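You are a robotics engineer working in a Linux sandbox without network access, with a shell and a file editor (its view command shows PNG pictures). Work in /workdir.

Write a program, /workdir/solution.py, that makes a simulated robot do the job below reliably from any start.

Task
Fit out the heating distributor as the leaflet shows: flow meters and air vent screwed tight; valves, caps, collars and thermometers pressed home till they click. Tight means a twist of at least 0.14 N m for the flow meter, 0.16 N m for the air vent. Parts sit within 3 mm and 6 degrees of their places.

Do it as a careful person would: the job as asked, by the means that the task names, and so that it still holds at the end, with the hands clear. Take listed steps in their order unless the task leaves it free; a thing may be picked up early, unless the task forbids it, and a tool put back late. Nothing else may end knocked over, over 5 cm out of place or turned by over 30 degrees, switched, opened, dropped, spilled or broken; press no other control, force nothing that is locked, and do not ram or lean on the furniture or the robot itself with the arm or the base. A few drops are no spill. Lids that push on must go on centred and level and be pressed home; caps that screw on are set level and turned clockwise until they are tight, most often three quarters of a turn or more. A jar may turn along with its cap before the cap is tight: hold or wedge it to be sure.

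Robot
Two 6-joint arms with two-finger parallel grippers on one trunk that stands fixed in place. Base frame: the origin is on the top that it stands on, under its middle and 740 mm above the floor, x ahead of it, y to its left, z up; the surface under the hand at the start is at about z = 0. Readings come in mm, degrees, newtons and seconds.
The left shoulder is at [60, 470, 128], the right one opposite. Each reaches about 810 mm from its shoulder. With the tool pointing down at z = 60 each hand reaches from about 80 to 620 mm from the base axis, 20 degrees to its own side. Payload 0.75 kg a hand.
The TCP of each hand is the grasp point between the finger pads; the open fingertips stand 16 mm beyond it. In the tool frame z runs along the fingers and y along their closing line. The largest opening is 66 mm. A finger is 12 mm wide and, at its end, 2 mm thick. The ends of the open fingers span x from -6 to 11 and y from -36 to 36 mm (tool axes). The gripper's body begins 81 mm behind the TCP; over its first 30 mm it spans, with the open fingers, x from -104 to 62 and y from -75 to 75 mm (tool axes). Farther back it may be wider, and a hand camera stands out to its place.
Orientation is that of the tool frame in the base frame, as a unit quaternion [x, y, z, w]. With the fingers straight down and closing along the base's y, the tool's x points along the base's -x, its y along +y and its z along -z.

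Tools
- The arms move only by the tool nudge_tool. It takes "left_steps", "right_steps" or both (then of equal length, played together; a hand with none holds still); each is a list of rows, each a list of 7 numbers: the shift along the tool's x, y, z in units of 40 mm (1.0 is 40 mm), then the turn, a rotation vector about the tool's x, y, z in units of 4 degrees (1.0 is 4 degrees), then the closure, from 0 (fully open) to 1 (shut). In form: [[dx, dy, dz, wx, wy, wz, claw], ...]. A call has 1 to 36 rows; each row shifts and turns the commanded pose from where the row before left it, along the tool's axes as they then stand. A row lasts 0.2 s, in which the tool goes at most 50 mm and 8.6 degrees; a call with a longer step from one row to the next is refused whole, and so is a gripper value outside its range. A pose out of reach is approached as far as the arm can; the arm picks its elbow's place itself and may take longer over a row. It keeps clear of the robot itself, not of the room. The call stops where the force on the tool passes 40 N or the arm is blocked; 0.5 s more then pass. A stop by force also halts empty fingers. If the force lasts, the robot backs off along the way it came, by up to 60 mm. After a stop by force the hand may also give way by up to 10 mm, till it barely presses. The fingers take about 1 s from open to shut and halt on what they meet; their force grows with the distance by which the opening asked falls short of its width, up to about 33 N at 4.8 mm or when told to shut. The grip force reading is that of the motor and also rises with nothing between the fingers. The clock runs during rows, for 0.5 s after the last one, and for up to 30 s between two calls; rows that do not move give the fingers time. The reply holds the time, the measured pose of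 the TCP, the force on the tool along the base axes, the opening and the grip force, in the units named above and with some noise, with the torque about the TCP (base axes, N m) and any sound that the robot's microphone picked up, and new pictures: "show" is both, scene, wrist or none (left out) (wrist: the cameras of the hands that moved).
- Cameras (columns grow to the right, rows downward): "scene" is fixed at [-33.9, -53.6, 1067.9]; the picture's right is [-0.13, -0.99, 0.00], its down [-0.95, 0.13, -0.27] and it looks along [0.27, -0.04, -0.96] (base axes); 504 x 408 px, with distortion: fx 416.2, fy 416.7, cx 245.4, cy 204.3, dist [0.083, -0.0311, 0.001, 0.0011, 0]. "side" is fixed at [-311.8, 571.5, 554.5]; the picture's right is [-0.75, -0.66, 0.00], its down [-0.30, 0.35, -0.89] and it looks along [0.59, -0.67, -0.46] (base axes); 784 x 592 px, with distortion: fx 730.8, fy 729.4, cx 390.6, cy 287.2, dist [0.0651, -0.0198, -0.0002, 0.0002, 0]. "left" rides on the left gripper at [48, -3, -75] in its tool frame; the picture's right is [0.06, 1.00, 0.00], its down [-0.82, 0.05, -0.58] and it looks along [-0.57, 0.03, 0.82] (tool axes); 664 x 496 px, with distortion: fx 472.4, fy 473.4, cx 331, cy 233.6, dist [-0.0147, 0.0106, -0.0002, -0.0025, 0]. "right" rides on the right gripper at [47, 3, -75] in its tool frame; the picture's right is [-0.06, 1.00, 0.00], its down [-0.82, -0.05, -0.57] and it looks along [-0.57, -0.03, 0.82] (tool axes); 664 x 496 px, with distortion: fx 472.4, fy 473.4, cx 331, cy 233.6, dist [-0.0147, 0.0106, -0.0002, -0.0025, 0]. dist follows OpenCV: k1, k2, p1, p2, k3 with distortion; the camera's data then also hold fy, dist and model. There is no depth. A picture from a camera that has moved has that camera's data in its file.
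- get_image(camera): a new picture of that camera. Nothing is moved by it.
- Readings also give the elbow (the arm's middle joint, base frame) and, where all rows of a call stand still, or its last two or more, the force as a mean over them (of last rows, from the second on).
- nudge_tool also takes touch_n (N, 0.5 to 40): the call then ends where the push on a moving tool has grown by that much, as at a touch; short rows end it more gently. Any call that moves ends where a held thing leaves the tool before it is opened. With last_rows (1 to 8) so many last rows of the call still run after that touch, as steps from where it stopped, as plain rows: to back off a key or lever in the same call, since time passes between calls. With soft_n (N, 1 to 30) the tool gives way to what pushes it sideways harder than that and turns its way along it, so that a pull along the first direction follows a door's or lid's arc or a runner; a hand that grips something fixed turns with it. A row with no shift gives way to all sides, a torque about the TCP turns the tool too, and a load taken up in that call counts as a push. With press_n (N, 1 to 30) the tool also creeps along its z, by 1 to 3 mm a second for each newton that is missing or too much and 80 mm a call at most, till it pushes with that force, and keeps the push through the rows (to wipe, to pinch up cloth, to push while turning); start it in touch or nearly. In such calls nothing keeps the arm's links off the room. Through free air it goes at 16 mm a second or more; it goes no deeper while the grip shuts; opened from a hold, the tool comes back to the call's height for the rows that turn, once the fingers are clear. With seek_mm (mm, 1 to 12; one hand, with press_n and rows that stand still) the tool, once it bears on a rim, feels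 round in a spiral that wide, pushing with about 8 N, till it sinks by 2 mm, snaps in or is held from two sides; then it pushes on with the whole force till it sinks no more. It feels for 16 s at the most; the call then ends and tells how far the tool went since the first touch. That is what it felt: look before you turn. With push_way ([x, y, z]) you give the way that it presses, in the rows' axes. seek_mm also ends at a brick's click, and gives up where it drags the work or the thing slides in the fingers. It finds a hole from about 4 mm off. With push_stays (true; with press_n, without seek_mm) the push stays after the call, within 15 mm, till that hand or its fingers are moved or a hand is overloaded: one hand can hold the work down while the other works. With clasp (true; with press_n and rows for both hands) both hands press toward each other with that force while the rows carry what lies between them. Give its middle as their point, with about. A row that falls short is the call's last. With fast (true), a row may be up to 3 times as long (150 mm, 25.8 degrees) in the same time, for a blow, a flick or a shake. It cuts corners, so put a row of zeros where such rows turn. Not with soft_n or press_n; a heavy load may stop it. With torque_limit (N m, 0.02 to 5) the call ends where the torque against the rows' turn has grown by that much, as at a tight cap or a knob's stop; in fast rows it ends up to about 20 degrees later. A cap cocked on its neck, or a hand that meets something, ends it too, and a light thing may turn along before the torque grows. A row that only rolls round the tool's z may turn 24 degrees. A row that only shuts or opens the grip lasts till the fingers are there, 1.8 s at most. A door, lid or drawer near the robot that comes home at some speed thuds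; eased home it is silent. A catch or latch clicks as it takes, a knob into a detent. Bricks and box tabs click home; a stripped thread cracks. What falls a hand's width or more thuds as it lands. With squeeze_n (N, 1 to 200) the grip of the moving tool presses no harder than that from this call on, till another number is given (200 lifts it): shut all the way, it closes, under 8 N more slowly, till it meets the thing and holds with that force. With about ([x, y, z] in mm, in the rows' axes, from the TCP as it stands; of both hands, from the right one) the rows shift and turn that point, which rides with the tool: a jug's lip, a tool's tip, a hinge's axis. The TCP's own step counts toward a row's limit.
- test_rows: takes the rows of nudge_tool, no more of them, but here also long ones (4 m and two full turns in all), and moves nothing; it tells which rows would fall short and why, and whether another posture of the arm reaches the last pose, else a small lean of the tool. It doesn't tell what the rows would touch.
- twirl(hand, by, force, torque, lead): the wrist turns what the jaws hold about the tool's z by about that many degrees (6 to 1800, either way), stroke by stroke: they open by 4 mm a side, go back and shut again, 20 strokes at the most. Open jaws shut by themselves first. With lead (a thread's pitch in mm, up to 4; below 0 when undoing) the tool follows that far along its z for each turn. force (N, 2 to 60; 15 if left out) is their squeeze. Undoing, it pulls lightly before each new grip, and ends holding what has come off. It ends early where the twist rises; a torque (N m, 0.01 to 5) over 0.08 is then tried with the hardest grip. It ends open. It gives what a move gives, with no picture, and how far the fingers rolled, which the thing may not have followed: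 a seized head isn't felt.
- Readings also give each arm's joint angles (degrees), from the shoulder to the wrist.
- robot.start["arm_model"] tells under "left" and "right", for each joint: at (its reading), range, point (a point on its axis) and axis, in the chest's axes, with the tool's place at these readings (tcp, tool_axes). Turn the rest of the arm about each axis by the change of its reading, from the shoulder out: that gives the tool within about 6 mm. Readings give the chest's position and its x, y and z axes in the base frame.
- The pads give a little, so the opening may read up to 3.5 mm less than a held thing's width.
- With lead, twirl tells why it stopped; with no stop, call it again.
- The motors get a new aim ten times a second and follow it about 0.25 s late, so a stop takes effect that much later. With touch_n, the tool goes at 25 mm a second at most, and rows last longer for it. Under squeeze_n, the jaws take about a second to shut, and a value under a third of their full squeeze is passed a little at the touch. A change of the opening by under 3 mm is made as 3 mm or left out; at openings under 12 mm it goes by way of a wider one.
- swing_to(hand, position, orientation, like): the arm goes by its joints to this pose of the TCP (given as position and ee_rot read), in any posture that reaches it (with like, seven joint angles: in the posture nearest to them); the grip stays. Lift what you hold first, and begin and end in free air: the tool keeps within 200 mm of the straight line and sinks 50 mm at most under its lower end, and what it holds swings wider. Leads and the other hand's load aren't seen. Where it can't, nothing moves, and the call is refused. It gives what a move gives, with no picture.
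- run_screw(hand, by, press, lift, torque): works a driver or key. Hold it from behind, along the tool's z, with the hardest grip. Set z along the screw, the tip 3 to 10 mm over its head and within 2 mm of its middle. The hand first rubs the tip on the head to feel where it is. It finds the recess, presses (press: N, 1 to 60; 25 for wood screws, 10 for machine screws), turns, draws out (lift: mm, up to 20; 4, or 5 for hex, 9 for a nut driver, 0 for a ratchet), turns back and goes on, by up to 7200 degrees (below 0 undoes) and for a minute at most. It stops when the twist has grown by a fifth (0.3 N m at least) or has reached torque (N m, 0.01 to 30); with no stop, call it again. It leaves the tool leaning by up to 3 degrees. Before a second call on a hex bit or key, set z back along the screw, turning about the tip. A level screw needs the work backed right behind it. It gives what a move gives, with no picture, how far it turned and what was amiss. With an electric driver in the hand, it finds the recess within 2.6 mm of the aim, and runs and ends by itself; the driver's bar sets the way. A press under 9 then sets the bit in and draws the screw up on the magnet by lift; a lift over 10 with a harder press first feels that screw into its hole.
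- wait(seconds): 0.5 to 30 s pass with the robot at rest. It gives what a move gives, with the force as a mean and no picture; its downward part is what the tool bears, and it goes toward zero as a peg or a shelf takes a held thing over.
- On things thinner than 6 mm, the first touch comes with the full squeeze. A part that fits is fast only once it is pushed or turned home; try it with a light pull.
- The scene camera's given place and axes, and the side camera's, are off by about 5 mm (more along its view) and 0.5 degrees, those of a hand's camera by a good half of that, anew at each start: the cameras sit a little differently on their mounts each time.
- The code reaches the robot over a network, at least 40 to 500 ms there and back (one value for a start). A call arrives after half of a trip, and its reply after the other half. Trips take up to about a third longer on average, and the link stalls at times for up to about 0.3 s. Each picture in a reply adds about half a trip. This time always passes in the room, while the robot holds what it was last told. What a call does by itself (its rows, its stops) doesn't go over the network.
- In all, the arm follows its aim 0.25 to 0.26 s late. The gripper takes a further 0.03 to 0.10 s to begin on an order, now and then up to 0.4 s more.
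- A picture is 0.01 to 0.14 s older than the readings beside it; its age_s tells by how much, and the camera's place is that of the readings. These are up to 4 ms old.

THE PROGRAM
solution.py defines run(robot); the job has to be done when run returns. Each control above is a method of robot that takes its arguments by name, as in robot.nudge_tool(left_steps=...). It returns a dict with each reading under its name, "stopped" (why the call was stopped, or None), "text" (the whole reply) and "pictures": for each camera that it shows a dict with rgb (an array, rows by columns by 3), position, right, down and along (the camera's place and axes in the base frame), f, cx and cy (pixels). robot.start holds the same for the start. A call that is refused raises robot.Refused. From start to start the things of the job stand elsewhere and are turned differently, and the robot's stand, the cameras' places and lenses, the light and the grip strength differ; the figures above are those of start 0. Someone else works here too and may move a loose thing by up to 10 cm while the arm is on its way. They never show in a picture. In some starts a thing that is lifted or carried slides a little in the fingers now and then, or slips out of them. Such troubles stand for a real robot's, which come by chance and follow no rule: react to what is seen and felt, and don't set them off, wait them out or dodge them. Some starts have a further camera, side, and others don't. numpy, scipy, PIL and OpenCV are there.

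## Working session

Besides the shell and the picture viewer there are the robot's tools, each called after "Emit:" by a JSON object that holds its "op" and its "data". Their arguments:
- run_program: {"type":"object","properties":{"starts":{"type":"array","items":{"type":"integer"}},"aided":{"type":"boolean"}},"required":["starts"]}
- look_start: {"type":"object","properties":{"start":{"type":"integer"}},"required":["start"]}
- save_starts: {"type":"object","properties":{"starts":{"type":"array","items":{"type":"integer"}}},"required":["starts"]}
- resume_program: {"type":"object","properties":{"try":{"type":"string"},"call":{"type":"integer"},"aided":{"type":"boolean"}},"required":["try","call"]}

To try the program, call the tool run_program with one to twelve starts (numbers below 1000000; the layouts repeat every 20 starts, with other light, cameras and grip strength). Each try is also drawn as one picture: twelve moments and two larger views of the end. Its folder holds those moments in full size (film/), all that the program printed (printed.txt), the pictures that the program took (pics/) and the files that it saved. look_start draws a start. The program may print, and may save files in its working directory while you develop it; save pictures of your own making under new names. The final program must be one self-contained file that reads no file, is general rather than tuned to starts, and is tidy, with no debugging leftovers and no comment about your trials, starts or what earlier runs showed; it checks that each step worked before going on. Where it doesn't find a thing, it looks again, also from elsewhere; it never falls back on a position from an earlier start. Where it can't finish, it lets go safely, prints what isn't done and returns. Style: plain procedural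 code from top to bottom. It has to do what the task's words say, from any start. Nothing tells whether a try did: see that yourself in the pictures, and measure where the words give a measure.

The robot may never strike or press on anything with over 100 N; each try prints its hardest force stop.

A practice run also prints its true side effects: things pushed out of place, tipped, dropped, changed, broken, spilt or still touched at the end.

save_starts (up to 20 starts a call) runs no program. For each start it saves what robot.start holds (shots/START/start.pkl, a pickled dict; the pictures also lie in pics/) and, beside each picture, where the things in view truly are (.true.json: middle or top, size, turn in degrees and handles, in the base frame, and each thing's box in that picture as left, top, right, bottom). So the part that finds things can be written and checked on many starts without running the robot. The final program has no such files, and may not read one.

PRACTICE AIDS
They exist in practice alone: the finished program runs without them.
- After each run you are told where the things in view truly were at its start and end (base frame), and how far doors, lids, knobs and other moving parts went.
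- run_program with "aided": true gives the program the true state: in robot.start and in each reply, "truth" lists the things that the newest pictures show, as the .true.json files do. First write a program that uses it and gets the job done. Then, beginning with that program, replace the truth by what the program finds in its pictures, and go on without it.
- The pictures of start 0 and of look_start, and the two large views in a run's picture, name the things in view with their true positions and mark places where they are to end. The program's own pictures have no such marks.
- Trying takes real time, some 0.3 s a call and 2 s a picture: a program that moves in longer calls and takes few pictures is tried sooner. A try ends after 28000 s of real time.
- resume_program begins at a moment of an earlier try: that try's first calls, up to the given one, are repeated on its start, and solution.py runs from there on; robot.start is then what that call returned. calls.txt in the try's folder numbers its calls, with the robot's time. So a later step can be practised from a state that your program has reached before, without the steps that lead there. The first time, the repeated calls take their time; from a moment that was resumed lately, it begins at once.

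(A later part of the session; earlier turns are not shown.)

```bash
cd /workdir; mkdir -p v; cat > sheet.py <<'E'
import pickle, numpy as np, cv2, sys, json
def sheet(cam, ids, out, cols=3, sc=1.0):
    ims=[]
    for i in ids:
        s=pickle.load(open(f'shots/{i}/start.pkl','rb'))
        if cam not in s['pictures']: continue
        im=np.ascontiguousarray(s['pictures'][cam]['rgb'][:,:,::-1])
        im=cv2.resize(im,None,fx=sc,fy=sc,interpolation=cv2.INTER_CUBIC)
        cv2.putText(im,str(i),(5,20),0,0.7,(0,255,255),2)
        ims.append(im)
    H=max(i.shape[0] for i in ims);W=max(i.shape[1] for i in ims)
    rows=(len(ims)+cols-1)//cols
    o=np.zeros((rows*H,cols*W,3),np.uint8)
    for k,im in enumerate(ims): o[k//cols*H:k//cols*H+im.shape[0],k%cols*W:k%cols*W+im.shape[1]]=im
    cv2.imwrite(out,o)
sheet('scene',range(0,12),'v/scene_a.png',cols=4)
sheet('scene',range(12,20),'v/scene_b.png',cols=4)
for i in range(20):
    s=pickle.load(open(f'shots/{i}/start.pkl','rb'))
    print(i,{c:(p['rgb'].shape[:2],round(p['f'])) for c,p in s['pictures'].items()},s['left_position'],s['right_position'],s['arm_model']['left']['point'][1],s['chest position'], s['pictures']['scene']['position'])
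E
python3 sheet.py
python3 - <<'E'
import json
for i in range(20):
    t=json.load(open(f'/workdir/shots/{i}/pics/000_scene.true.json'))['things']
    print(i, '; '.join(f"{''.join(w[0] for w in x['name'].split())} {int(x['centre'][0])},{int(x['centre'][1])},{int(x['centre'][2])} y{int(x['yaw'])} t{x['tilt']}" for x in sorted(t,key=lambda x:x['name'])))
    print('    ',t[0]['size'])
E
```

```text
0 {'scene': ((408, 504), 416), 'right': ((496, 664), 472), 'left': ((496, 664), 472), 'side': ((592, 784), 731)} [311.7, 168.7, 255.6] [272.0, -99.7, 284.7] [60.0, 470.0, 0.0] [0.0, 0.1, 128.0] [ -33.9  -53.6 1067.9]
1 {'scene': ((408, 504), 461), 'right': ((496, 664), 472), 'left': ((496, 664), 472), 'side': ((592, 784), 708)} [332.7, 296.9, 256.4] [284.3, -59.2, 290.9] [60.0, 470.0, 0.0] [-0.0, -0.2, 128.1] [ -66.1  -11.9 1053.2]
2 {'scene': ((408, 504), 491), 'right': ((496, 664), 472), 'left': ((496, 664), 472), 'side': ((592, 784), 806)} [299.8, 188.7, 256.2] [280.4, -75.5, 281.1] [60.0, 470.0, 0.0] [0.1, 0.0, 128.0] [ 615.4  100.7 1041.1]
3 {'scene': ((408, 504), 346), 'right': ((496, 664), 472), 'left': ((496, 664), 472), 'side': ((592, 784), 806)} [366.1, 258.9, 256.1] [348.9, -63.3, 254.1] [60.0, 470.0, 0.0] [0.0, -0.1, 128.0] [ 244.8  -91.2 1112.3]
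4 {'scene': ((408, 504), 546), 'right': ((496, 664), 472), 'left': ((496, 664), 472), 'side': ((592, 784), 806)} [317.2, 158.5, 255.2] [335.5, -113.2, 254.8] [60.0, 470.0, 0.0] [0.0, 0.0, 128.1] [ 680.2   32.8 1408.8]
5 {'scene': ((408, 504), 442), 'right': ((496, 664), 472), 'left': ((496, 664), 472), 'side': ((592, 784), 780)} [308.4, 174.5, 305.8] [332.6, -121.9, 254.7] [60.0, 470.0, 0.0] [0.0, 0.1, 128.0] [ -28.5   87.3 1068.3]
6 {'scene': ((408, 504), 546), 'right': ((496, 664), 472), 'left': ((496, 664), 472), 'side': ((592, 784), 680)} [275.2, 92.8, 295.3] [314.1, -164.4, 255.7] [60.0, 470.0, 0.0] [0.2, -0.0, 128.1] [ 728.3  -39.5 1384.6]
7 {'scene': ((408, 504), 504), 'right': ((496, 664), 472), 'left': ((496, 664), 472), 'side': ((592, 784), 806)} [323.3, 145.9, 255.1] [346.1, -76.2, 253.9] [60.0, 470.0, 0.0] [0.1, -0.0, 128.2] [ 468.5  218.8 1439.1]
8 {'scene': ((408, 504), 487), 'right': ((496, 664), 472), 'left': ((496, 664), 472), 'side': ((592, 784), 806)} [345.8, 236.3, 255.9] [345.7, -77.3, 254.2] [60.0, 470.0, 0.0] [-0.1, -0.3, 127.8] [820.7 325.6 860.4]
9 {'scene': ((408, 504), 449), 'right': ((496, 664), 472), 'left': ((496, 664), 472), 'side': ((592, 784), 686)} [304.4, 182.4, 256.6] [340.8, -97.7, 254.6] [60.0, 470.0, 0.0] [-0.1, -0.0, 127.9] [ -50.6  126.7 1057.8]
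10 {'scene': ((408, 504), 546), 'right': ((496, 664), 472), 'left': ((496, 664), 472), 'side': ((592, 784), 806)} [306.8, 178.2, 256.1] [337.7, -108.5, 254.9] [60.0, 470.0, 0.0] [-0.1, 0.2, 128.0] [ 660.4   78.9 1401.8]
11 {'scene': ((408, 504), 546), 'right': ((496, 664), 472), 'left': ((496, 664), 472), 'side': ((592, 784), 761)} [311.6, 168.9, 256.4] [347.2, -73.0, 254.2] [60.0, 470.0, 0.0] [-0.1, 0.1, 127.9] [ 610.   165.5 1419.6]
12 {'scene': ((408, 504), 399), 'right': ((496, 664), 472), 'left': ((496, 664), 472), 'side': ((592, 784), 806)} [322.2, 146.8, 255.1] [313.8, -164.2, 256.2] [60.0, 470.0, 0.0] [-0.1, -0.0, 128.1] [ 300.9 -227.2 1107. ]
13 {'scene': ((408, 504), 546), 'right': ((496, 664), 472), 'left': ((496, 664), 472), 'side': ((592, 784), 806)} [275.5, 223.4, 324.2] [350.3, -55.9, 254.2] [60.0, 470.0, 0.0] [-0.0, -0.1, 127.9] [ 462.3  -45.7 1455.5]
14 {'scene': ((408, 504), 440), 'right': ((496, 664), 472), 'left': ((496, 664), 472), 'side': ((592, 784), 667)} [308.8, 173.7, 255.9] [272.0, -103.2, 283.3] [60.0, 470.0, 0.0] [-0.0, 0.0, 128.0] [-109.2  -20.9 1048.9]
15 {'scene': ((408, 504), 534), 'right': ((496, 664), 472), 'left': ((496, 664), 472), 'side': ((592, 784), 806)} [317.7, 157.3, 255.7] [272.3, -100.7, 278.4] [60.0, 470.0, 0.0] [-0.2, 0.0, 128.1] [ 626.5  321.3 1376.3]
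16 {'scene': ((408, 504), 475), 'right': ((496, 664), 472), 'left': ((496, 664), 472), 'side': ((592, 784), 806)} [297.6, 193.3, 296.4] [325.4, -140.1, 254.9] [60.0, 470.0, 0.0] [-0.1, -0.1, 127.9] [ -40.1 -117.1 1064.9]
17 {'scene': ((408, 504), 546), 'right': ((496, 664), 472), 'left': ((496, 664), 472), 'side': ((592, 784), 806)} [333.7, 117.8, 254.7] [314.0, -162.9, 255.1] [60.0, 470.0, 0.0] [-0.0, -0.1, 127.9] [ 730.3  102.4 1380.4]
18 {'scene': ((408, 504), 546), 'right': ((496, 664), 472), 'left': ((496, 664), 472), 'side': ((592, 784), 777)} [323.0, 145.9, 254.9] [328.6, -131.9, 255.1] [60.0, 470.0, 0.0] [0.0, 0.1, 128.0] [6.5860e+02 9.0000e-01 1.4145e+03]
19 {'scene': ((408, 504), 546), 'right': ((496, 664), 472), 'left': ((496, 664), 472), 'side': ((592, 784), 806)} [289.5, 205.4, 319.0] [284.1, -60.7, 278.5] [60.0, 470.0, 0.0] [0.0, 0.1, 128.2] [ 709.4  265.3 1373.7]
0 av 400,-443,37 y-90 t0; bt 407,263,23 y-90 t0; fm 329,-246,19 y-121 t87; fm 311,-340,16 y-42 t99; fm 330,-443,37 y-90 t0; hd 290,-45,47 y-90 t0; lc 247,-262,10 y167 t0; lc 260,-365,10 y-90 t0; lc 260,-443,10 y-90 t0; rt 400,-287,23 y-90 t0; vc 268,341,18 y-90 t0; vc 296,277,18 y148 t0; vc 240,176,18 y161 t0; vi 338,341,21 y-90 t0; vi 324,228,16 y68 t81; vi 240,289,16 y19 t81
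     [308.0, 155.0, 94.0]
1 av 400,-343,37 y-90 t0; bt 403,358,23 y-89 t0; fm 313,-173,16 y-64 t99; fm 364,-269,16 y-115 t99; fm 330,-343,37 y-90 t0; hd 309,40,47 y-89 t0; lc 255,-155,10 y-76 t0; lc 245,-250,10 y-41 t0; lc 260,-343,10 y-90 t0; rt 400,-187,23 y-90 t0; vc 261,433,18 y-89 t0; vc 281,329,18 y-69 t0; vc 274,270,18 y96 t0; vi 331,434,21 y-89 t0; vi 359,309,16 y6 t81; vi 339,247,16 y158 t81
     [308.0, 155.0, 94.0]
2 av 400,-393,37 y-90 t0; bt 400,315,23 y-90 t0; fm 351,-204,19 y-87 t87; fm 351,-296,16 y-26 t99; fm 330,-393,37 y-90 t0; hd 316,10,47 y-91 t0; lc 281,-233,10 y-16 t0; lc 260,-315,10 y-90 t0; lc 260,-393,10 y-90 t0; rt 400,-237,23 y-90 t0; vc 260,393,18 y-90 t0; vc 240,306,18 y70 t0; vc 282,209,18 y-141 t0; vi 330,393,21 y-90 t0; vi 307,342,16 y-118 t81; vi 324,285,16 y88 t87
     [308.0, 155.0, 94.0]
3 av 400,-393,37 y-90 t0; bt 401,313,23 y-93 t0; fm 234,-238,16 y29 t99; fm 352,-342,16 y49 t99; fm 330,-393,37 y-90 t0; hd 301,-5,47 y-88 t0; lc 281,-219,10 y-166 t0; lc 255,-344,10 y84 t0; lc 260,-393,10 y-90 t0; rt 400,-237,23 y-90 t0; vc 265,398,18 y-93 t0; vc 261,320,18 y-93 t0; vc 252,264,18 y5 t0; vi 335,394,21 y-93 t0; vi 368,263,15 y35 t81; vi 319,350,15 y41 t81
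     [308.0, 155.0, 94.0]
4 av 400,-393,37 y-90 t0; bt 402,319,23 y-87 t0; fm 330,-237,37 y-90 t0; fm 367,-308,16 y-54 t99; fm 330,-393,37 y-90 t0; hd 298,0,47 y-84 t0; lc 276,-264,10 y-167 t0; lc 245,-329,10 y-132 t0; lc 260,-393,10 y-90 t0; rt 400,-237,23 y-90 t0; vc 257,389,18 y-87 t0; vc 289,328,18 y-118 t0; vc 266,234,18 y-87 t0; vi 327,393,21 y-87 t0; vi 355,372,16 y-74 t81; vi 309,258,15 y141 t81
     [308.0, 155.0, 94.0]
5 av 400,-393,37 y-90 t0; bt 400,315,23 y-90 t0; fm 330,-237,37 y-90 t0; fm 373,-300,16 y16 t99; fm 330,-393,37 y-90 t0; hd 320,0,47 y-90 t0; lc 272,-203,10 y-112 t0; lc 266,-300,10 y-24 t0; lc 260,-393,10 y-90 t0; rt 400,-237,23 y-90 t0; vc 260,393,18 y-90 t0; vc 242,287,18 y-77 t0; vc 279,221,18 y-172 t0; vi 330,393,21 y-90 t0; vi 363,203,15 y71 t81; vi 364,253,15 y163 t81
     [308.0, 155.0, 94.0]
6 av 398,-445,37 y-90 t0; bt 402,258,23 y-89 t0; fm 335,-324,16 y-58 t99; fm 327,-367,37 y-90 t0; fm 328,-445,37 y-90 t0; hd 293,-49,47 y-89 t0; lc 250,-265,10 y-13 t0; lc 243,-336,10 y-115 t0; lc 258,-445,10 y-90 t0; rt 397,-289,23 y-90 t0; vc 260,333,18 y-89 t0; vc 232,255,18 y-92 t0; vc 253,200,18 y142 t0; vi 330,335,21 y-89 t0; vi 349,280,16 y-23 t81; vi 333,148,16 y-171 t81
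     [308.0, 155.0, 94.0]
7 av 400,-393,37 y-90 t0; bt 400,315,23 y-90 t0; fm 315,-219,16 y-55 t99; fm 271,-322,16 y-123 t99; fm 330,-393,37 y-90 t0; hd 320,0,47 y-90 t0; lc 238,-245,10 y-78 t0; lc 375,-342,10 y-174 t0; lc 260,-393,10 y-90 t0; rt 400,-237,23 y-90 t0; vc 260,393,18 y-90 t0; vc 258,288,18 y22 t0; vc 230,204,18 y140 t0; vi 330,393,21 y-90 t0; vi 291,211,16 y125 t81; vi 358,208,16 y5 t81
     [308.0, 155.0, 94.0]
8 av 400,-393,37 y-90 t0; bt 398,326,23 y-91 t0; fm 303,-214,16 y-83 t99; fm 330,-264,16 y-63 t99; fm 330,-393,37 y-90 t0; hd 300,-2,47 y-84 t0; lc 282,-245,10 y90 t0; lc 260,-315,10 y-90 t0; lc 260,-393,10 y-90 t0; rt 400,-237,23 y-90 t0; vc 259,406,18 y-91 t0; vc 250,300,18 y10 t0; vc 256,250,18 y-91 t0; vi 329,405,21 y-91 t0; vi 370,233,15 y92 t81; vi 354,258,15 y-35 t81
     [308.0, 155.0, 94.0]
9 av 400,-393,37 y-90 t0; bt 395,315,23 y-92 t0; fm 314,-197,19 y-120 t87; fm 271,-343,16 y52 t99; fm 330,-393,37 y-90 t0; hd 320,0,47 y-90 t0; lc 297,-258,10 y47 t0; lc 230,-291,10 y-149 t0; lc 260,-393,10 y-90 t0; rt 400,-237,23 y-90 t0; vc 257,397,18 y-92 t0; vc 280,350,18 y174 t0; vc 278,256,18 y43 t0; vi 327,395,21 y-92 t0; vi 239,306,16 y1 t81; vi 354,236,16 y-57 t81
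     [308.0, 155.0, 94.0]
10 av 400,-393,37 y-90 t0; bt 400,315,23 y-90 t0; fm 330,-237,37 y-90 t0; fm 314,-332,16 y8 t99; fm 330,-393,37 y-90 t0; hd 292,-3,47 y-87 t0; lc 235,-213,10 y-155 t0; lc 235,-316,10 y118 t0; lc 260,-393,10 y-90 t0; rt 400,-237,23 y-90 t0; vc 260,393,18 y-90 t0; vc 234,316,18 y-126 t0; vc 234,216,18 y125 t0; vi 330,393,21 y-90 t0; vi 362,278,16 y-58 t81; vi 367,227,16 y72 t81
     [308.0, 155.0, 94.0]
11 av 400,-393,37 y-90 t0; bt 407,327,23 y-85 t0; fm 330,-237,37 y-90 t0; fm 281,-310,16 y123 t99; fm 330,-393,37 y-90 t0; hd 320,0,47 y-90 t0; lc 243,-220,10 y-134 t0; lc 233,-311,10 y118 t0; lc 260,-393,10 y-90 t0; rt 400,-237,23 y-90 t0; vc 261,392,18 y-85 t0; vc 291,303,18 y40 t0; vc 274,206,18 y-10 t0; vi 331,398,21 y-85 t0; vi 338,321,21 y-85 t0; vi 345,243,21 y-85 t0
     [308.0, 155.0, 94.0]
12 av 400,-443,37 y-90 t0; bt 400,265,23 y-90 t0; fm 316,-266,16 y-57 t99; fm 303,-323,16 y172 t99; fm 330,-443,37 y-90 t0; hd 316,-55,47 y-91 t0; lc 243,-279,10 y-157 t0; lc 258,-381,10 y82 t0; lc 260,-443,10 y-90 t0; rt 400,-287,23 y-90 t0; vc 260,343,18 y-90 t0; vc 260,265,18 y-90 t0; vc 250,154,18 y22 t0; vi 330,343,21 y-90 t0; vi 315,162,16 y-102 t81; vi 273,206,16 y66 t81
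     [308.0, 155.0, 94.0]
13 av 400,-343,37 y-90 t0; bt 400,365,23 y-90 t0; fm 370,-248,16 y115 t99; fm 304,-233,16 y-141 t99; fm 330,-343,37 y-90 t0; hd 315,55,47 y-89 t0; lc 248,-183,10 y100 t0; lc 232,-250,10 y134 t0; lc 260,-343,10 y-90 t0; rt 400,-187,23 y-90 t0; vc 260,443,18 y-90 t0; vc 370,282,18 y-117 t0; vc 253,252,18 y-175 t0; vi 330,443,21 y-90 t0; vi 253,311,16 y135 t81; vi 315,393,16 y165 t81
     [308.0, 155.0, 94.0]
14 av 400,-393,37 y-90 t0; bt 404,322,23 y-92 t0; fm 330,-237,37 y-90 t0; fm 307,-287,16 y-154 t99; fm 330,-393,37 y-90 t0; hd 294,-9,47 y-88 t0; lc 232,-233,10 y12 t0; lc 255,-293,10 y-43 t0; lc 260,-393,10 y-90 t0; rt 400,-237,23 y-90 t0; vc 266,404,18 y-92 t0; vc 273,265,18 y82 t0; vc 374,268,18 y91 t0; vi 336,402,21 y-92 t0; vi 375,240,15 y-73 t81; vi 227,217,15 y119 t81
     [308.0, 155.0, 94.0]
15 av 400,-393,37 y-90 t0; bt 407,317,23 y-90 t0; fm 312,-253,16 y139 t99; fm 364,-346,16 y132 t99; fm 330,-393,37 y-90 t0; hd 306,4,47 y-89 t0; lc 260,-237,10 y-90 t0; lc 260,-315,10 y-90 t0; lc 260,-393,10 y-90 t0; rt 400,-237,23 y-90 t0; vc 267,396,18 y-90 t0; vc 254,297,18 y-93 t0; vc 266,240,18 y-90 t0; vi 337,395,21 y-90 t0; vi 359,303,15 y3 t81; vi 393,254,16 y-12 t81
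     [308.0, 155.0, 94.0]
16 av 397,-388,37 y-89 t0; bt 400,315,23 y-90 t0; fm 346,-270,16 y-133 t99; fm 336,-188,19 y152 t87; fm 327,-390,37 y-89 t0; hd 300,10,47 y-90 t0; lc 304,-336,10 y129 t0; lc 238,-340,10 y-15 t0; lc 257,-392,10 y-89 t0; rt 393,-232,23 y-89 t0; vc 260,393,18 y-90 t0; vc 245,295,18 y163 t0; vc 332,271,18 y104 t0; vi 330,393,21 y-90 t0; vi 266,212,16 y108 t81; vi 310,210,16 y92 t81
     [308.0, 155.0, 94.0]
17 av 400,-443,37 y-90 t0; bt 403,278,23 y-89 t0; fm 345,-320,16 y172 t99; fm 330,-365,37 y-90 t0; fm 330,-443,37 y-90 t0; hd 306,-56,47 y-87 t0; lc 291,-276,10 y64 t0; lc 280,-363,10 y119 t0; lc 260,-443,10 y-90 t0; rt 400,-287,23 y-90 t0; vc 262,354,18 y-89 t0; vc 263,276,18 y-89 t0; vc 273,226,18 y-5 t0; vi 332,355,21 y-89 t0; vi 317,170,16 y-20 t81; vi 344,238,16 y-96 t81
     [308.0, 155.0, 94.0]
18 av 400,-393,37 y-90 t0; bt 405,317,23 y-91 t0; fm 371,-343,16 y18 t99; fm 318,-353,16 y-61 t99; fm 330,-393,37 y-90 t0; hd 309,7,47 y-87 t0; lc 254,-209,10 y-54 t0; lc 261,-294,10 y-52 t0; lc 260,-393,10 y-90 t0; rt 400,-237,23 y-90 t0; vc 266,397,18 y-91 t0; vc 245,316,18 y27 t0; vc 263,241,18 y-91 t0; vi 336,396,21 y-91 t0; vi 376,249,16 y29 t81; vi 283,279,16 y-78 t81
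     [308.0, 155.0, 94.0]
19 av 400,-343,37 y-90 t0; bt 399,371,23 y-91 t0; fm 341,-216,16 y-128 t99; fm 330,-265,37 y-90 t0; fm 330,-343,37 y-90 t0; hd 290,42,47 y-92 t0; lc 270,-193,10 y100 t0; lc 244,-272,10 y98 t0; lc 260,-343,10 y-90 t0; rt 400,-187,23 y-90 t0; vc 261,451,18 y-91 t0; vc 247,339,18 y51 t0; vc 264,261,18 y-61 t0; vi 331,450,21 y-91 t0; vi 316,346,16 y122 t81; vi 360,309,16 y-41 t81
     [308.0, 155.0, 94.0]
```

View /workdir/v/scene_a.png

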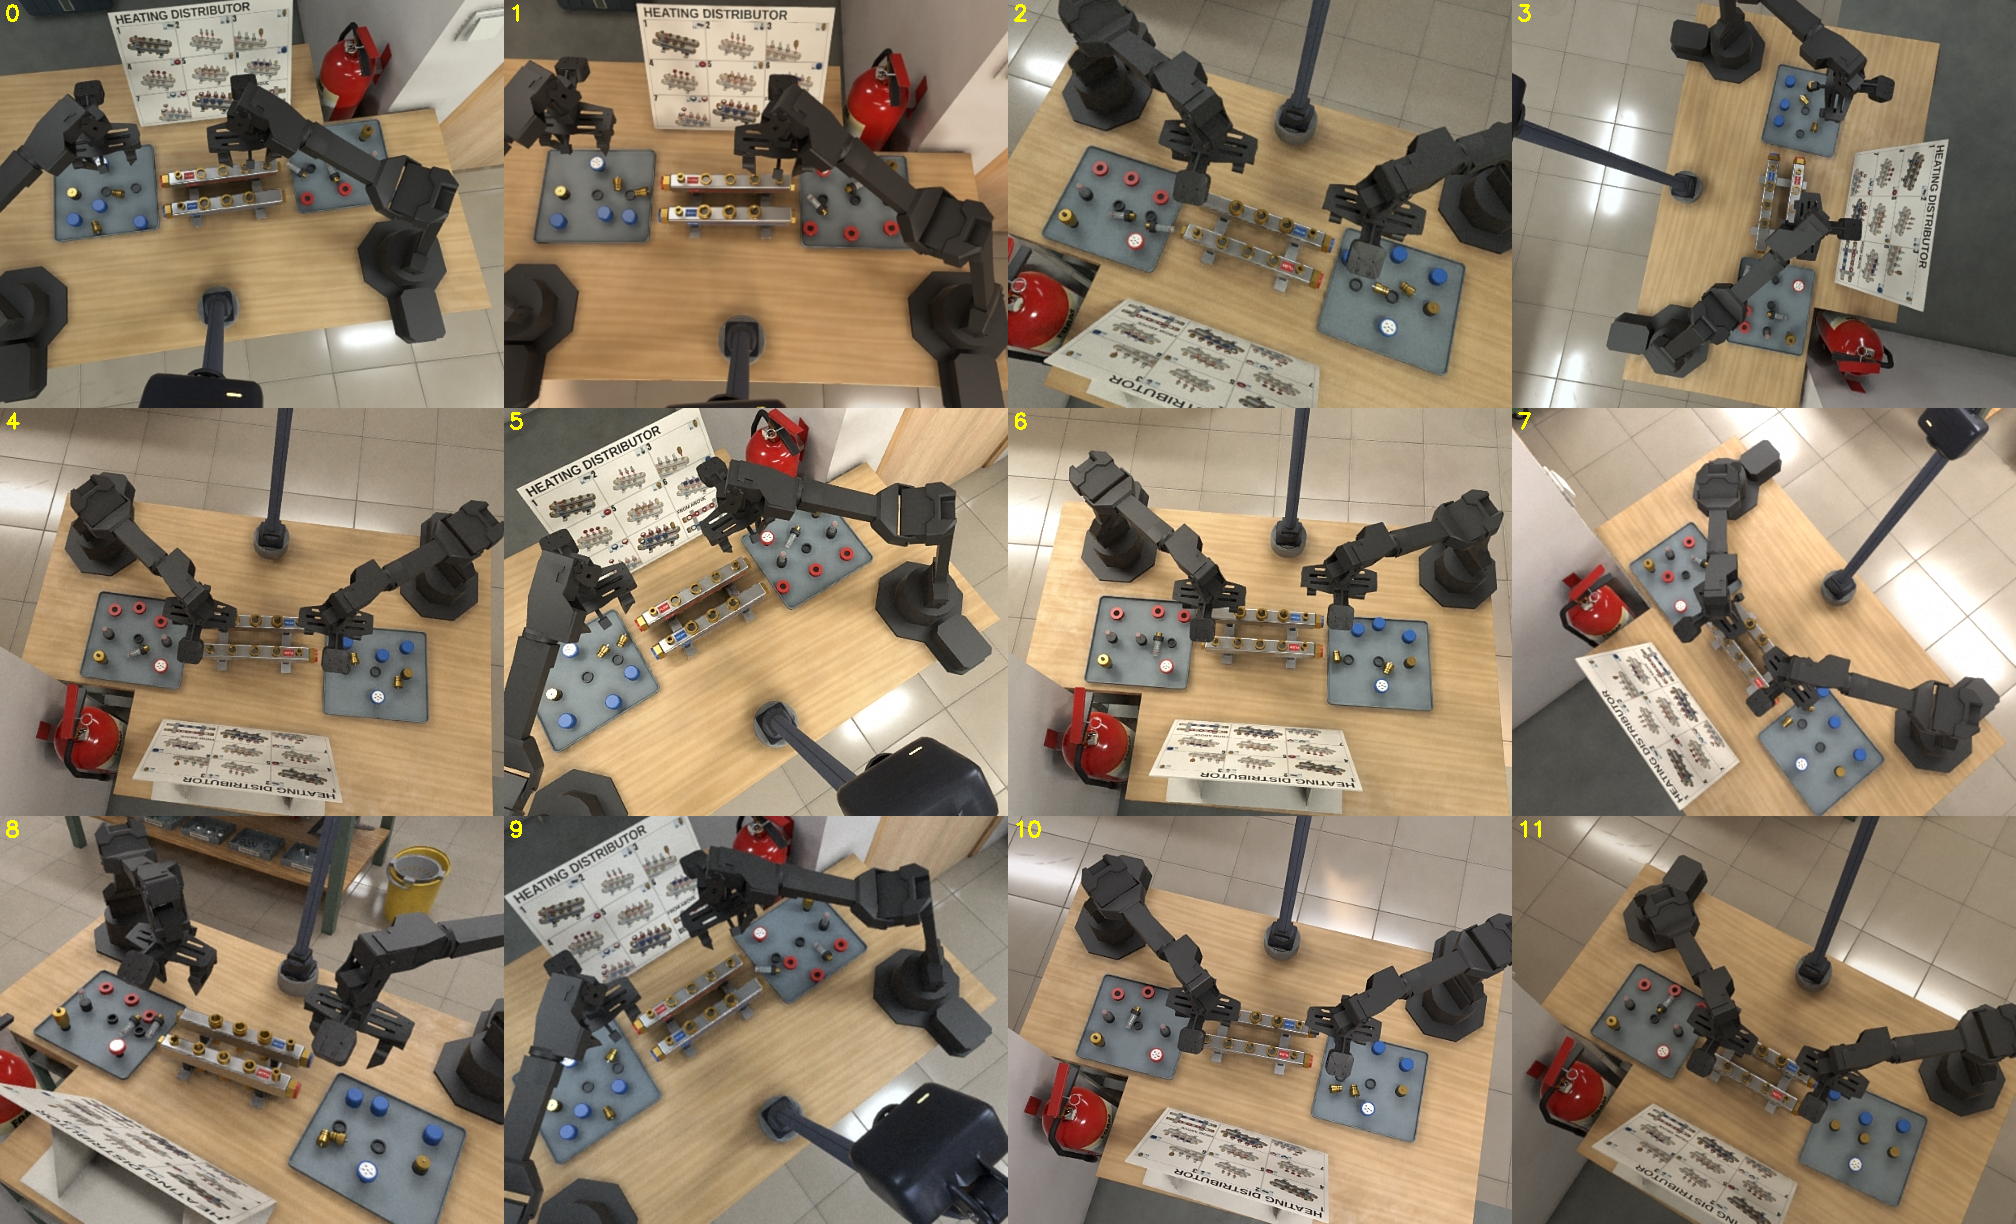

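```bash
cd /workdir; cat > solution.py <<'E'
import numpy as np, pickle
from scipy.spatial.transform import Rotation as Rot
DOWN=np.diag([-1.,1,-1])
def run(robot):
    st={'r':robot.start}
    def pose(h):
        r=st['r']; return np.array(r[h+'_position']), Rot.from_quat(r[h+'_ee_rot']).as_matrix()
    def go(h,p,R,claw=0,show='none',**kw):
        p0,R0=pose(h); p=np.array(p,float)
        rv=Rot.from_matrix(R0.T@R).as_rotvec()
        n=int(max(1,np.ceil(np.linalg.norm(p-p0)/35),np.ceil(np.degrees(np.linalg.norm(rv))/7)))
        rows=[];Rk=R0
        for k in range(n):
            rows.append(list(Rk.T@(p-p0)/n/40)+list(np.degrees(rv)/n/4)+[claw]); Rk=Rk@Rot.from_rotvec(rv/n).as_matrix()
        rows+= [[0,0,0,0,0,0,claw]]*2
        st['r']=robot.nudge_tool(**{h+'_steps':rows},show=show,**kw)
        p1,R1=pose(h)
        print(h,'aim',p,'err',(p1-p).round(1),np.degrees(Rot.from_matrix(R1@R.T).as_rotvec()).round(2),st['r'][h+'_contact_force'],st['r']['stopped'],st['r']['time_s'])
        return st['r']
    def still(h):
        st['r']=robot.nudge_tool(**{h+'_steps':[[0,0,0,0,0,0,0]]*2},show='none'); print('still',pose(h)[0],st['r'][h+'_contact_force'])
    Ry=lambda a: Rot.from_euler('y',a,degrees=True).as_matrix()
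    still('right');still('right');still('right')
    go('left',[280,300,200],DOWN,show='wrist')
    print(st['r']['text'])
    still('left');still('left')
    go('left',[280,300,200],DOWN)
    go('left',[280,300,200],DOWN)
    go('right',[400,-40,260],Ry(-15)@DOWN,show='wrist')
    go('right',[450,-100,200],Ry(-15)@DOWN,show='wrist')
    go('right',[450,0,200],Ry(-15)@DOWN,show='wrist')
    go('right',[480,-100,270],Ry(-15)@DOWN,show='wrist')
    go('right',[480,0,270],Ry(-15)@DOWN,show='wrist')
    go('right',[420,-100,150],Ry(-15)@DOWN,show='wrist')
    go('right',[420,0,150],Ry(-15)@DOWN,show='wrist')
    go('right',[240,-45,180],DOWN,show='wrist')
    go('right',[250,-350,180],DOWN,show='wrist')
    go('right',[280,-300,90],DOWN,show='wrist')
    go('right',[330,-420,110],DOWN,show='wrist')
    go('left',[240,280,150],DOWN,show='wrist')
    go('left',[300,260,70],DOWN,show='both')
E
```

```text
(no output)
```

Emit:
{"op": "run_program", "data": {"starts": [0], "aided": true}}

```text
start 0: the program ran to its end; ended at 40 s after 21 calls; force stops 0; side effects: none; picture: runs/002_start0/film.png
truly, at the start (base frame, mm): heating distributor middle [290.0, -45.0, 47.0], turned -90.0 degrees; valve insert middle [338.0, 341.0, 21.0], turned -90.0 degrees; valve cap middle [268.0, 341.0, 18.0], turned -90.0 degrees; flow meter middle [329.0, -246.0, 19.0], turned -121.0 degrees; locking collar middle [247.0, -262.0, 10.0], turned 167.0 degrees; valve insert middle [324.0, 228.0, 16.0], turned 68.0 degrees; valve cap middle [296.0, 277.0, 18.0], turned 148.0 degrees; flow meter middle [311.0, -340.0, 16.0], turned -42.0 degrees; locking collar middle [260.0, -365.0, 10.0], turned -90.0 degrees; valve insert middle [240.0, 289.0, 16.0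], turned 19.0 degrees; valve cap middle [240.0, 176.0, 18.0], turned 161.0 degrees; flow meter middle [330.0, -443.0, 37.0], turned -90.0 degrees; locking collar middle [260.0, -443.0, 10.0], turned -90.0 degrees; air vent middle [400.0, -443.0, 37.0], turned -90.0 degrees; red thermometer middle [400.0, -287.0, 23.0], turned -90.0 degrees; blue thermometer middle [407.0, 263.0, 23.0], turned -90.0 degrees
truly, at the end (base frame, mm): heating distributor middle [290.0, -45.0, 47.0], turned -90.0 degrees; valve insert middle [338.0, 341.0, 21.0], turned -90.0 degrees; valve cap middle [268.0, 341.0, 18.0], turned -90.0 degrees; flow meter middle [329.0, -246.0, 19.0], turned -121.0 degrees; locking collar middle [247.0, -262.0, 10.0], turned 167.0 degrees; valve insert middle [324.0, 228.0, 16.0], turned 68.0 degrees; valve cap middle [296.0, 277.0, 18.0], turned 148.0 degrees; flow meter middle [311.0, -340.0, 16.0], turned -42.0 degrees; locking collar middle [260.0, -365.0, 10.0], turned -90.0 degrees; valve insert middle [240.0, 289.0, 16.0], turned 19.0 degrees; valve cap middle [240.0, 176.0, 18.0], turned 161.0 degrees; flow meter middle [330.0, -443.0, 37.0], turned -90.0 degrees; locking collar middle [260.0, -443.0, 10.0], turned -90.0 degrees; air vent middle [400.0, -443.0, 37.0], turned -90.0 degrees; red thermometer middle [400.0, -287.0, 23.0], turned -90.0 degrees; blue thermometer middle [407.0, 263.0, 23.0], turned -90.0 degrees
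 -99.7 284.4] [2.4, 3.0, 3.1]
left aim [280. 300. 200.] err [ 1.4 -0.9 -1. ] [ 0.34  0.57 -0.11] [8.2, -7.1, 3.8] None 6.0
time_s: 6.0
left_position: [281.4, 299.1, 199.0]
left_ee_rot: [0.001, 1.0, 0.003, -0.005]
left_contact_force: [8.2, -7.1, 3.8]
left_mean force: [8.1, -6.97, 4.34]
left_moment: [0.27, 0.21, 0.01]
left_finger_gap: 65.9
left_grasp_force: 0.1
left_joint angles: [37.7, -14.2, 0.0, 110.8, 0.0, 84.1, 37.5]
left_elbow: [47.0, 479.8, 433.2]
right_position: [271.9, -99.8, 284.3]
right_ee_rot: [-0.001, 1.0, -0.007, -0.003]
right_contact_force: [1.2, 3.5, 1.8]
right_mean force: [1.7, 2.18, 1.86]
right_moment: [0.06, 0.08, 0.01]
right_finger_gap: 65.9
right_grasp_force: 0.1
right_joint angles: [60.2, 16.4, 0.0, 57.2, -0.1, 107.3, 60.1]
right_elbow: [129.7, -347.0, 399.0]
left joints allow a turn about the tool's z of: [210.0, -130.0]
chest position: [0.0, 0.1, 128.0]
chest axes: [[1.0, 0.0, 0.0], [0.0, 1.0, 0.0], [0.0, 0.0, 1.0]]
still [281.2 299.3 198.9] [7.8, -6.6, 3.2]
still [281.1 299.4 198.8] [7.2, -5.4, 3.1]
left aim [280. 300. 200.] err [0.2 0.  0.4] [0.11 0.23 0.  ] [9.2, -7.4, 4.9] None 10.3
left aim [280. 300. 200.] err [ 0.   0.1 -0.1] [-0.11 -0.11  0.  ] [9.2, -7.2, 3.9] None 11.8
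right aim [400. -40. 260.] err [-11.7  -5.5   3.9] [0.42 1.11 0.29] [-8.8, -11.7, -6.4] None 13.7
right aim [ 450. -100.  200.] err [  2.4   1.8 -17. ] [-1.14  1.33 -0.15] [18.3, 21.5, 7.3] None 15.8
right aim [450.   0. 200.] err [  0.4 -46.4  10.5] [ 0.98 -0.63 -0.45] [-10.1, -12.0, -5.2] None 17.4
right aim [ 480. -100.  270.] err [-24.8  43.1 -57.9] [-0.23  0.07 -0.03] [-5.3, -5.0, -4.5] None 18.8
right aim [480.   0. 270.] err [-24.9 -57.2 -55. ] [ 0.01  0.05 -0.11] [-4.8, -4.8, -3.8] None 20.1
right aim [ 420. -100.  150.] err [ 0.8  1.1 -9.2] [-0.73  0.64  0.25] [13.8, 17.7, 3.4] None 22.3
right aim [420.   0. 150.] err [ 0. -3. 19.] [ 1.1  -1.21 -0.43] [-15.7, -23.7, -9.1] None 24.4
right aim [240. -45. 180.] err [  2.5   3.1 -13. ] [-1.6   0.11  0.46] [9.4, 20.0, 3.3] None 27.1
right aim [ 250. -350.  180.] err [-2.5 -1.7  1.3] [ 1.95  0.   -0.23] [10.1, 8.0, 2.7] None 30.4
right aim [ 280. -300.   90.] err [-0.6 -1.5  4.4] [ 0.34 -0.69  0.  ] [-1.4, -1.8, 3.6] None 32.7
right aim [ 330. -420.  110.] err [-3.3 -0.4 -5. ] [0.   0.92 0.  ] [-7.7, -2.3, -5.6] None 35.0
left aim [240. 280. 150.] err [ 1.4 -0.9 -0.2] [ 0.11 -0.11  0.23] [8.4, -7.8, 3.3] None 36.9
left aim [300. 260.  70.] err [-3.6  1.6  4.9] [-0.11 -0.34  0.  ] [-7.9, 6.2, 0.6] None 39.1
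```

```bash
cd /workdir; ls -R runs/002_start0; cat runs/002_start0/printed.txt | head -8; cat runs/002_start0/calls.txt | cut -c1-200 | head
```

```text
runs/002_start0:
calls.txt
film
film.png
pics
printed.txt
solution.py

runs/002_start0/film:
00_0s.png
01_6s.png
02_6s.png
03_12s.png
04_17s.png
05_24s.png
06_24s.png
07_30s.png
08_37s.png
09_39s.png
10_39s.png
11_40s.png

runs/002_start0/pics:
000_left.json
000_left.png
000_right.json
000_right.png
000_scene.json
000_scene.png
000_side.json
000_side.png
004_left.json
004_left.png
011_right.json
011_right.png
012_right.json
012_right.png
013_right.json
013_right.png
015_right.json
015_right.png
016_right.json
016_right.png
017_right.json
017_right.png
018_right.json
018_right.png
020_right.json
020_right.png
021_right.json
021_right.png
023_right.json
023_right.png
024_right.json
024_right.png
025_left.json
025_left.png
027_left.json
027_left.png
027_scene.json
027_scene.png
still [272.1 -99.7 284.6] [1.8, 3.4, 4.5]
still [272.  -99.7 284.5] [3.4, 2.8, 3.1]
still [272.  -99.7 284.4] [2.4, 3.0, 3.1]
left aim [280. 300. 200.] err [ 1.4 -0.9 -1. ] [ 0.34  0.57 -0.11] [8.2, -7.1, 3.8] None 6.0
time_s: 6.0
left_position: [281.4, 299.1, 199.0]
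left_ee_rot: [0.001, 1.0, 0.003, -0.005]
left_contact_force: [8.2, -7.1, 3.8]
1 1.2 s nudge_tool
2 2.5 s nudge_tool
3 3.8 s nudge_tool
4 6.0 s nudge_tool
5 7.5 s nudge_tool
6 8.8 s nudge_tool
7 10.3 s nudge_tool
8 11.8 s nudge_tool
9 13.7 s nudge_tool
10 15.8 s nudge_tool
```

View /workdir/runs/002_start0/film.png

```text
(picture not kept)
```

```bash
cd /workdir; cat > mont.py <<'E'
import cv2, sys, numpy as np, os
# mont.py out cols scale [rot] files...
def mont(files,out,cols=2,sc=1.0,rot=False,crop=None):
    ims=[]
    for f in files:
        im=cv2.imread(f) if isinstance(f,str) else f
        if crop: im=im[crop[1]:crop[3],crop[0]:crop[2]]
        if rot: im=im[::-1,::-1]
        im=cv2.resize(im,None,fx=sc,fy=sc,interpolation=cv2.INTER_CUBIC if sc>=1 else cv2.INTER_AREA)
        if isinstance(f,str): cv2.putText(im,os.path.basename(f)[:-4],(5,16),0,0.5,(0,255,255),1)
        ims.append(im)
    H=max(i.shape[0] for i in ims);W=max(i.shape[1] for i in ims)
    rows=(len(ims)+cols-1)//cols
    o=np.zeros((rows*H,cols*W,3),np.uint8)
    for k,im in enumerate(ims): o[k//cols*H:k//cols*H+im.shape[0],k%cols*W:k%cols*W+im.shape[1]]=im
    cv2.imwrite(out,o)
if __name__=='__main__':
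    a=sys.argv[1:]
    rot=a[3]=='rot'
    mont(a[3+rot:],a[0],int(a[1]),float(a[2]),rot)
E
P=runs/002_start0/pics; python3 mont.py v/a.png 2 1.4 rot $P/011_right.png $P/012_right.png $P/017_right.png $P/018_right.png;  python3 mont.py v/b.png 3 1 $P/020_right.png $P/021_right.png $P/023_right.png $P/024_right.png $P/025_left.png $P/027_left.png
```

```text
(no output)
```

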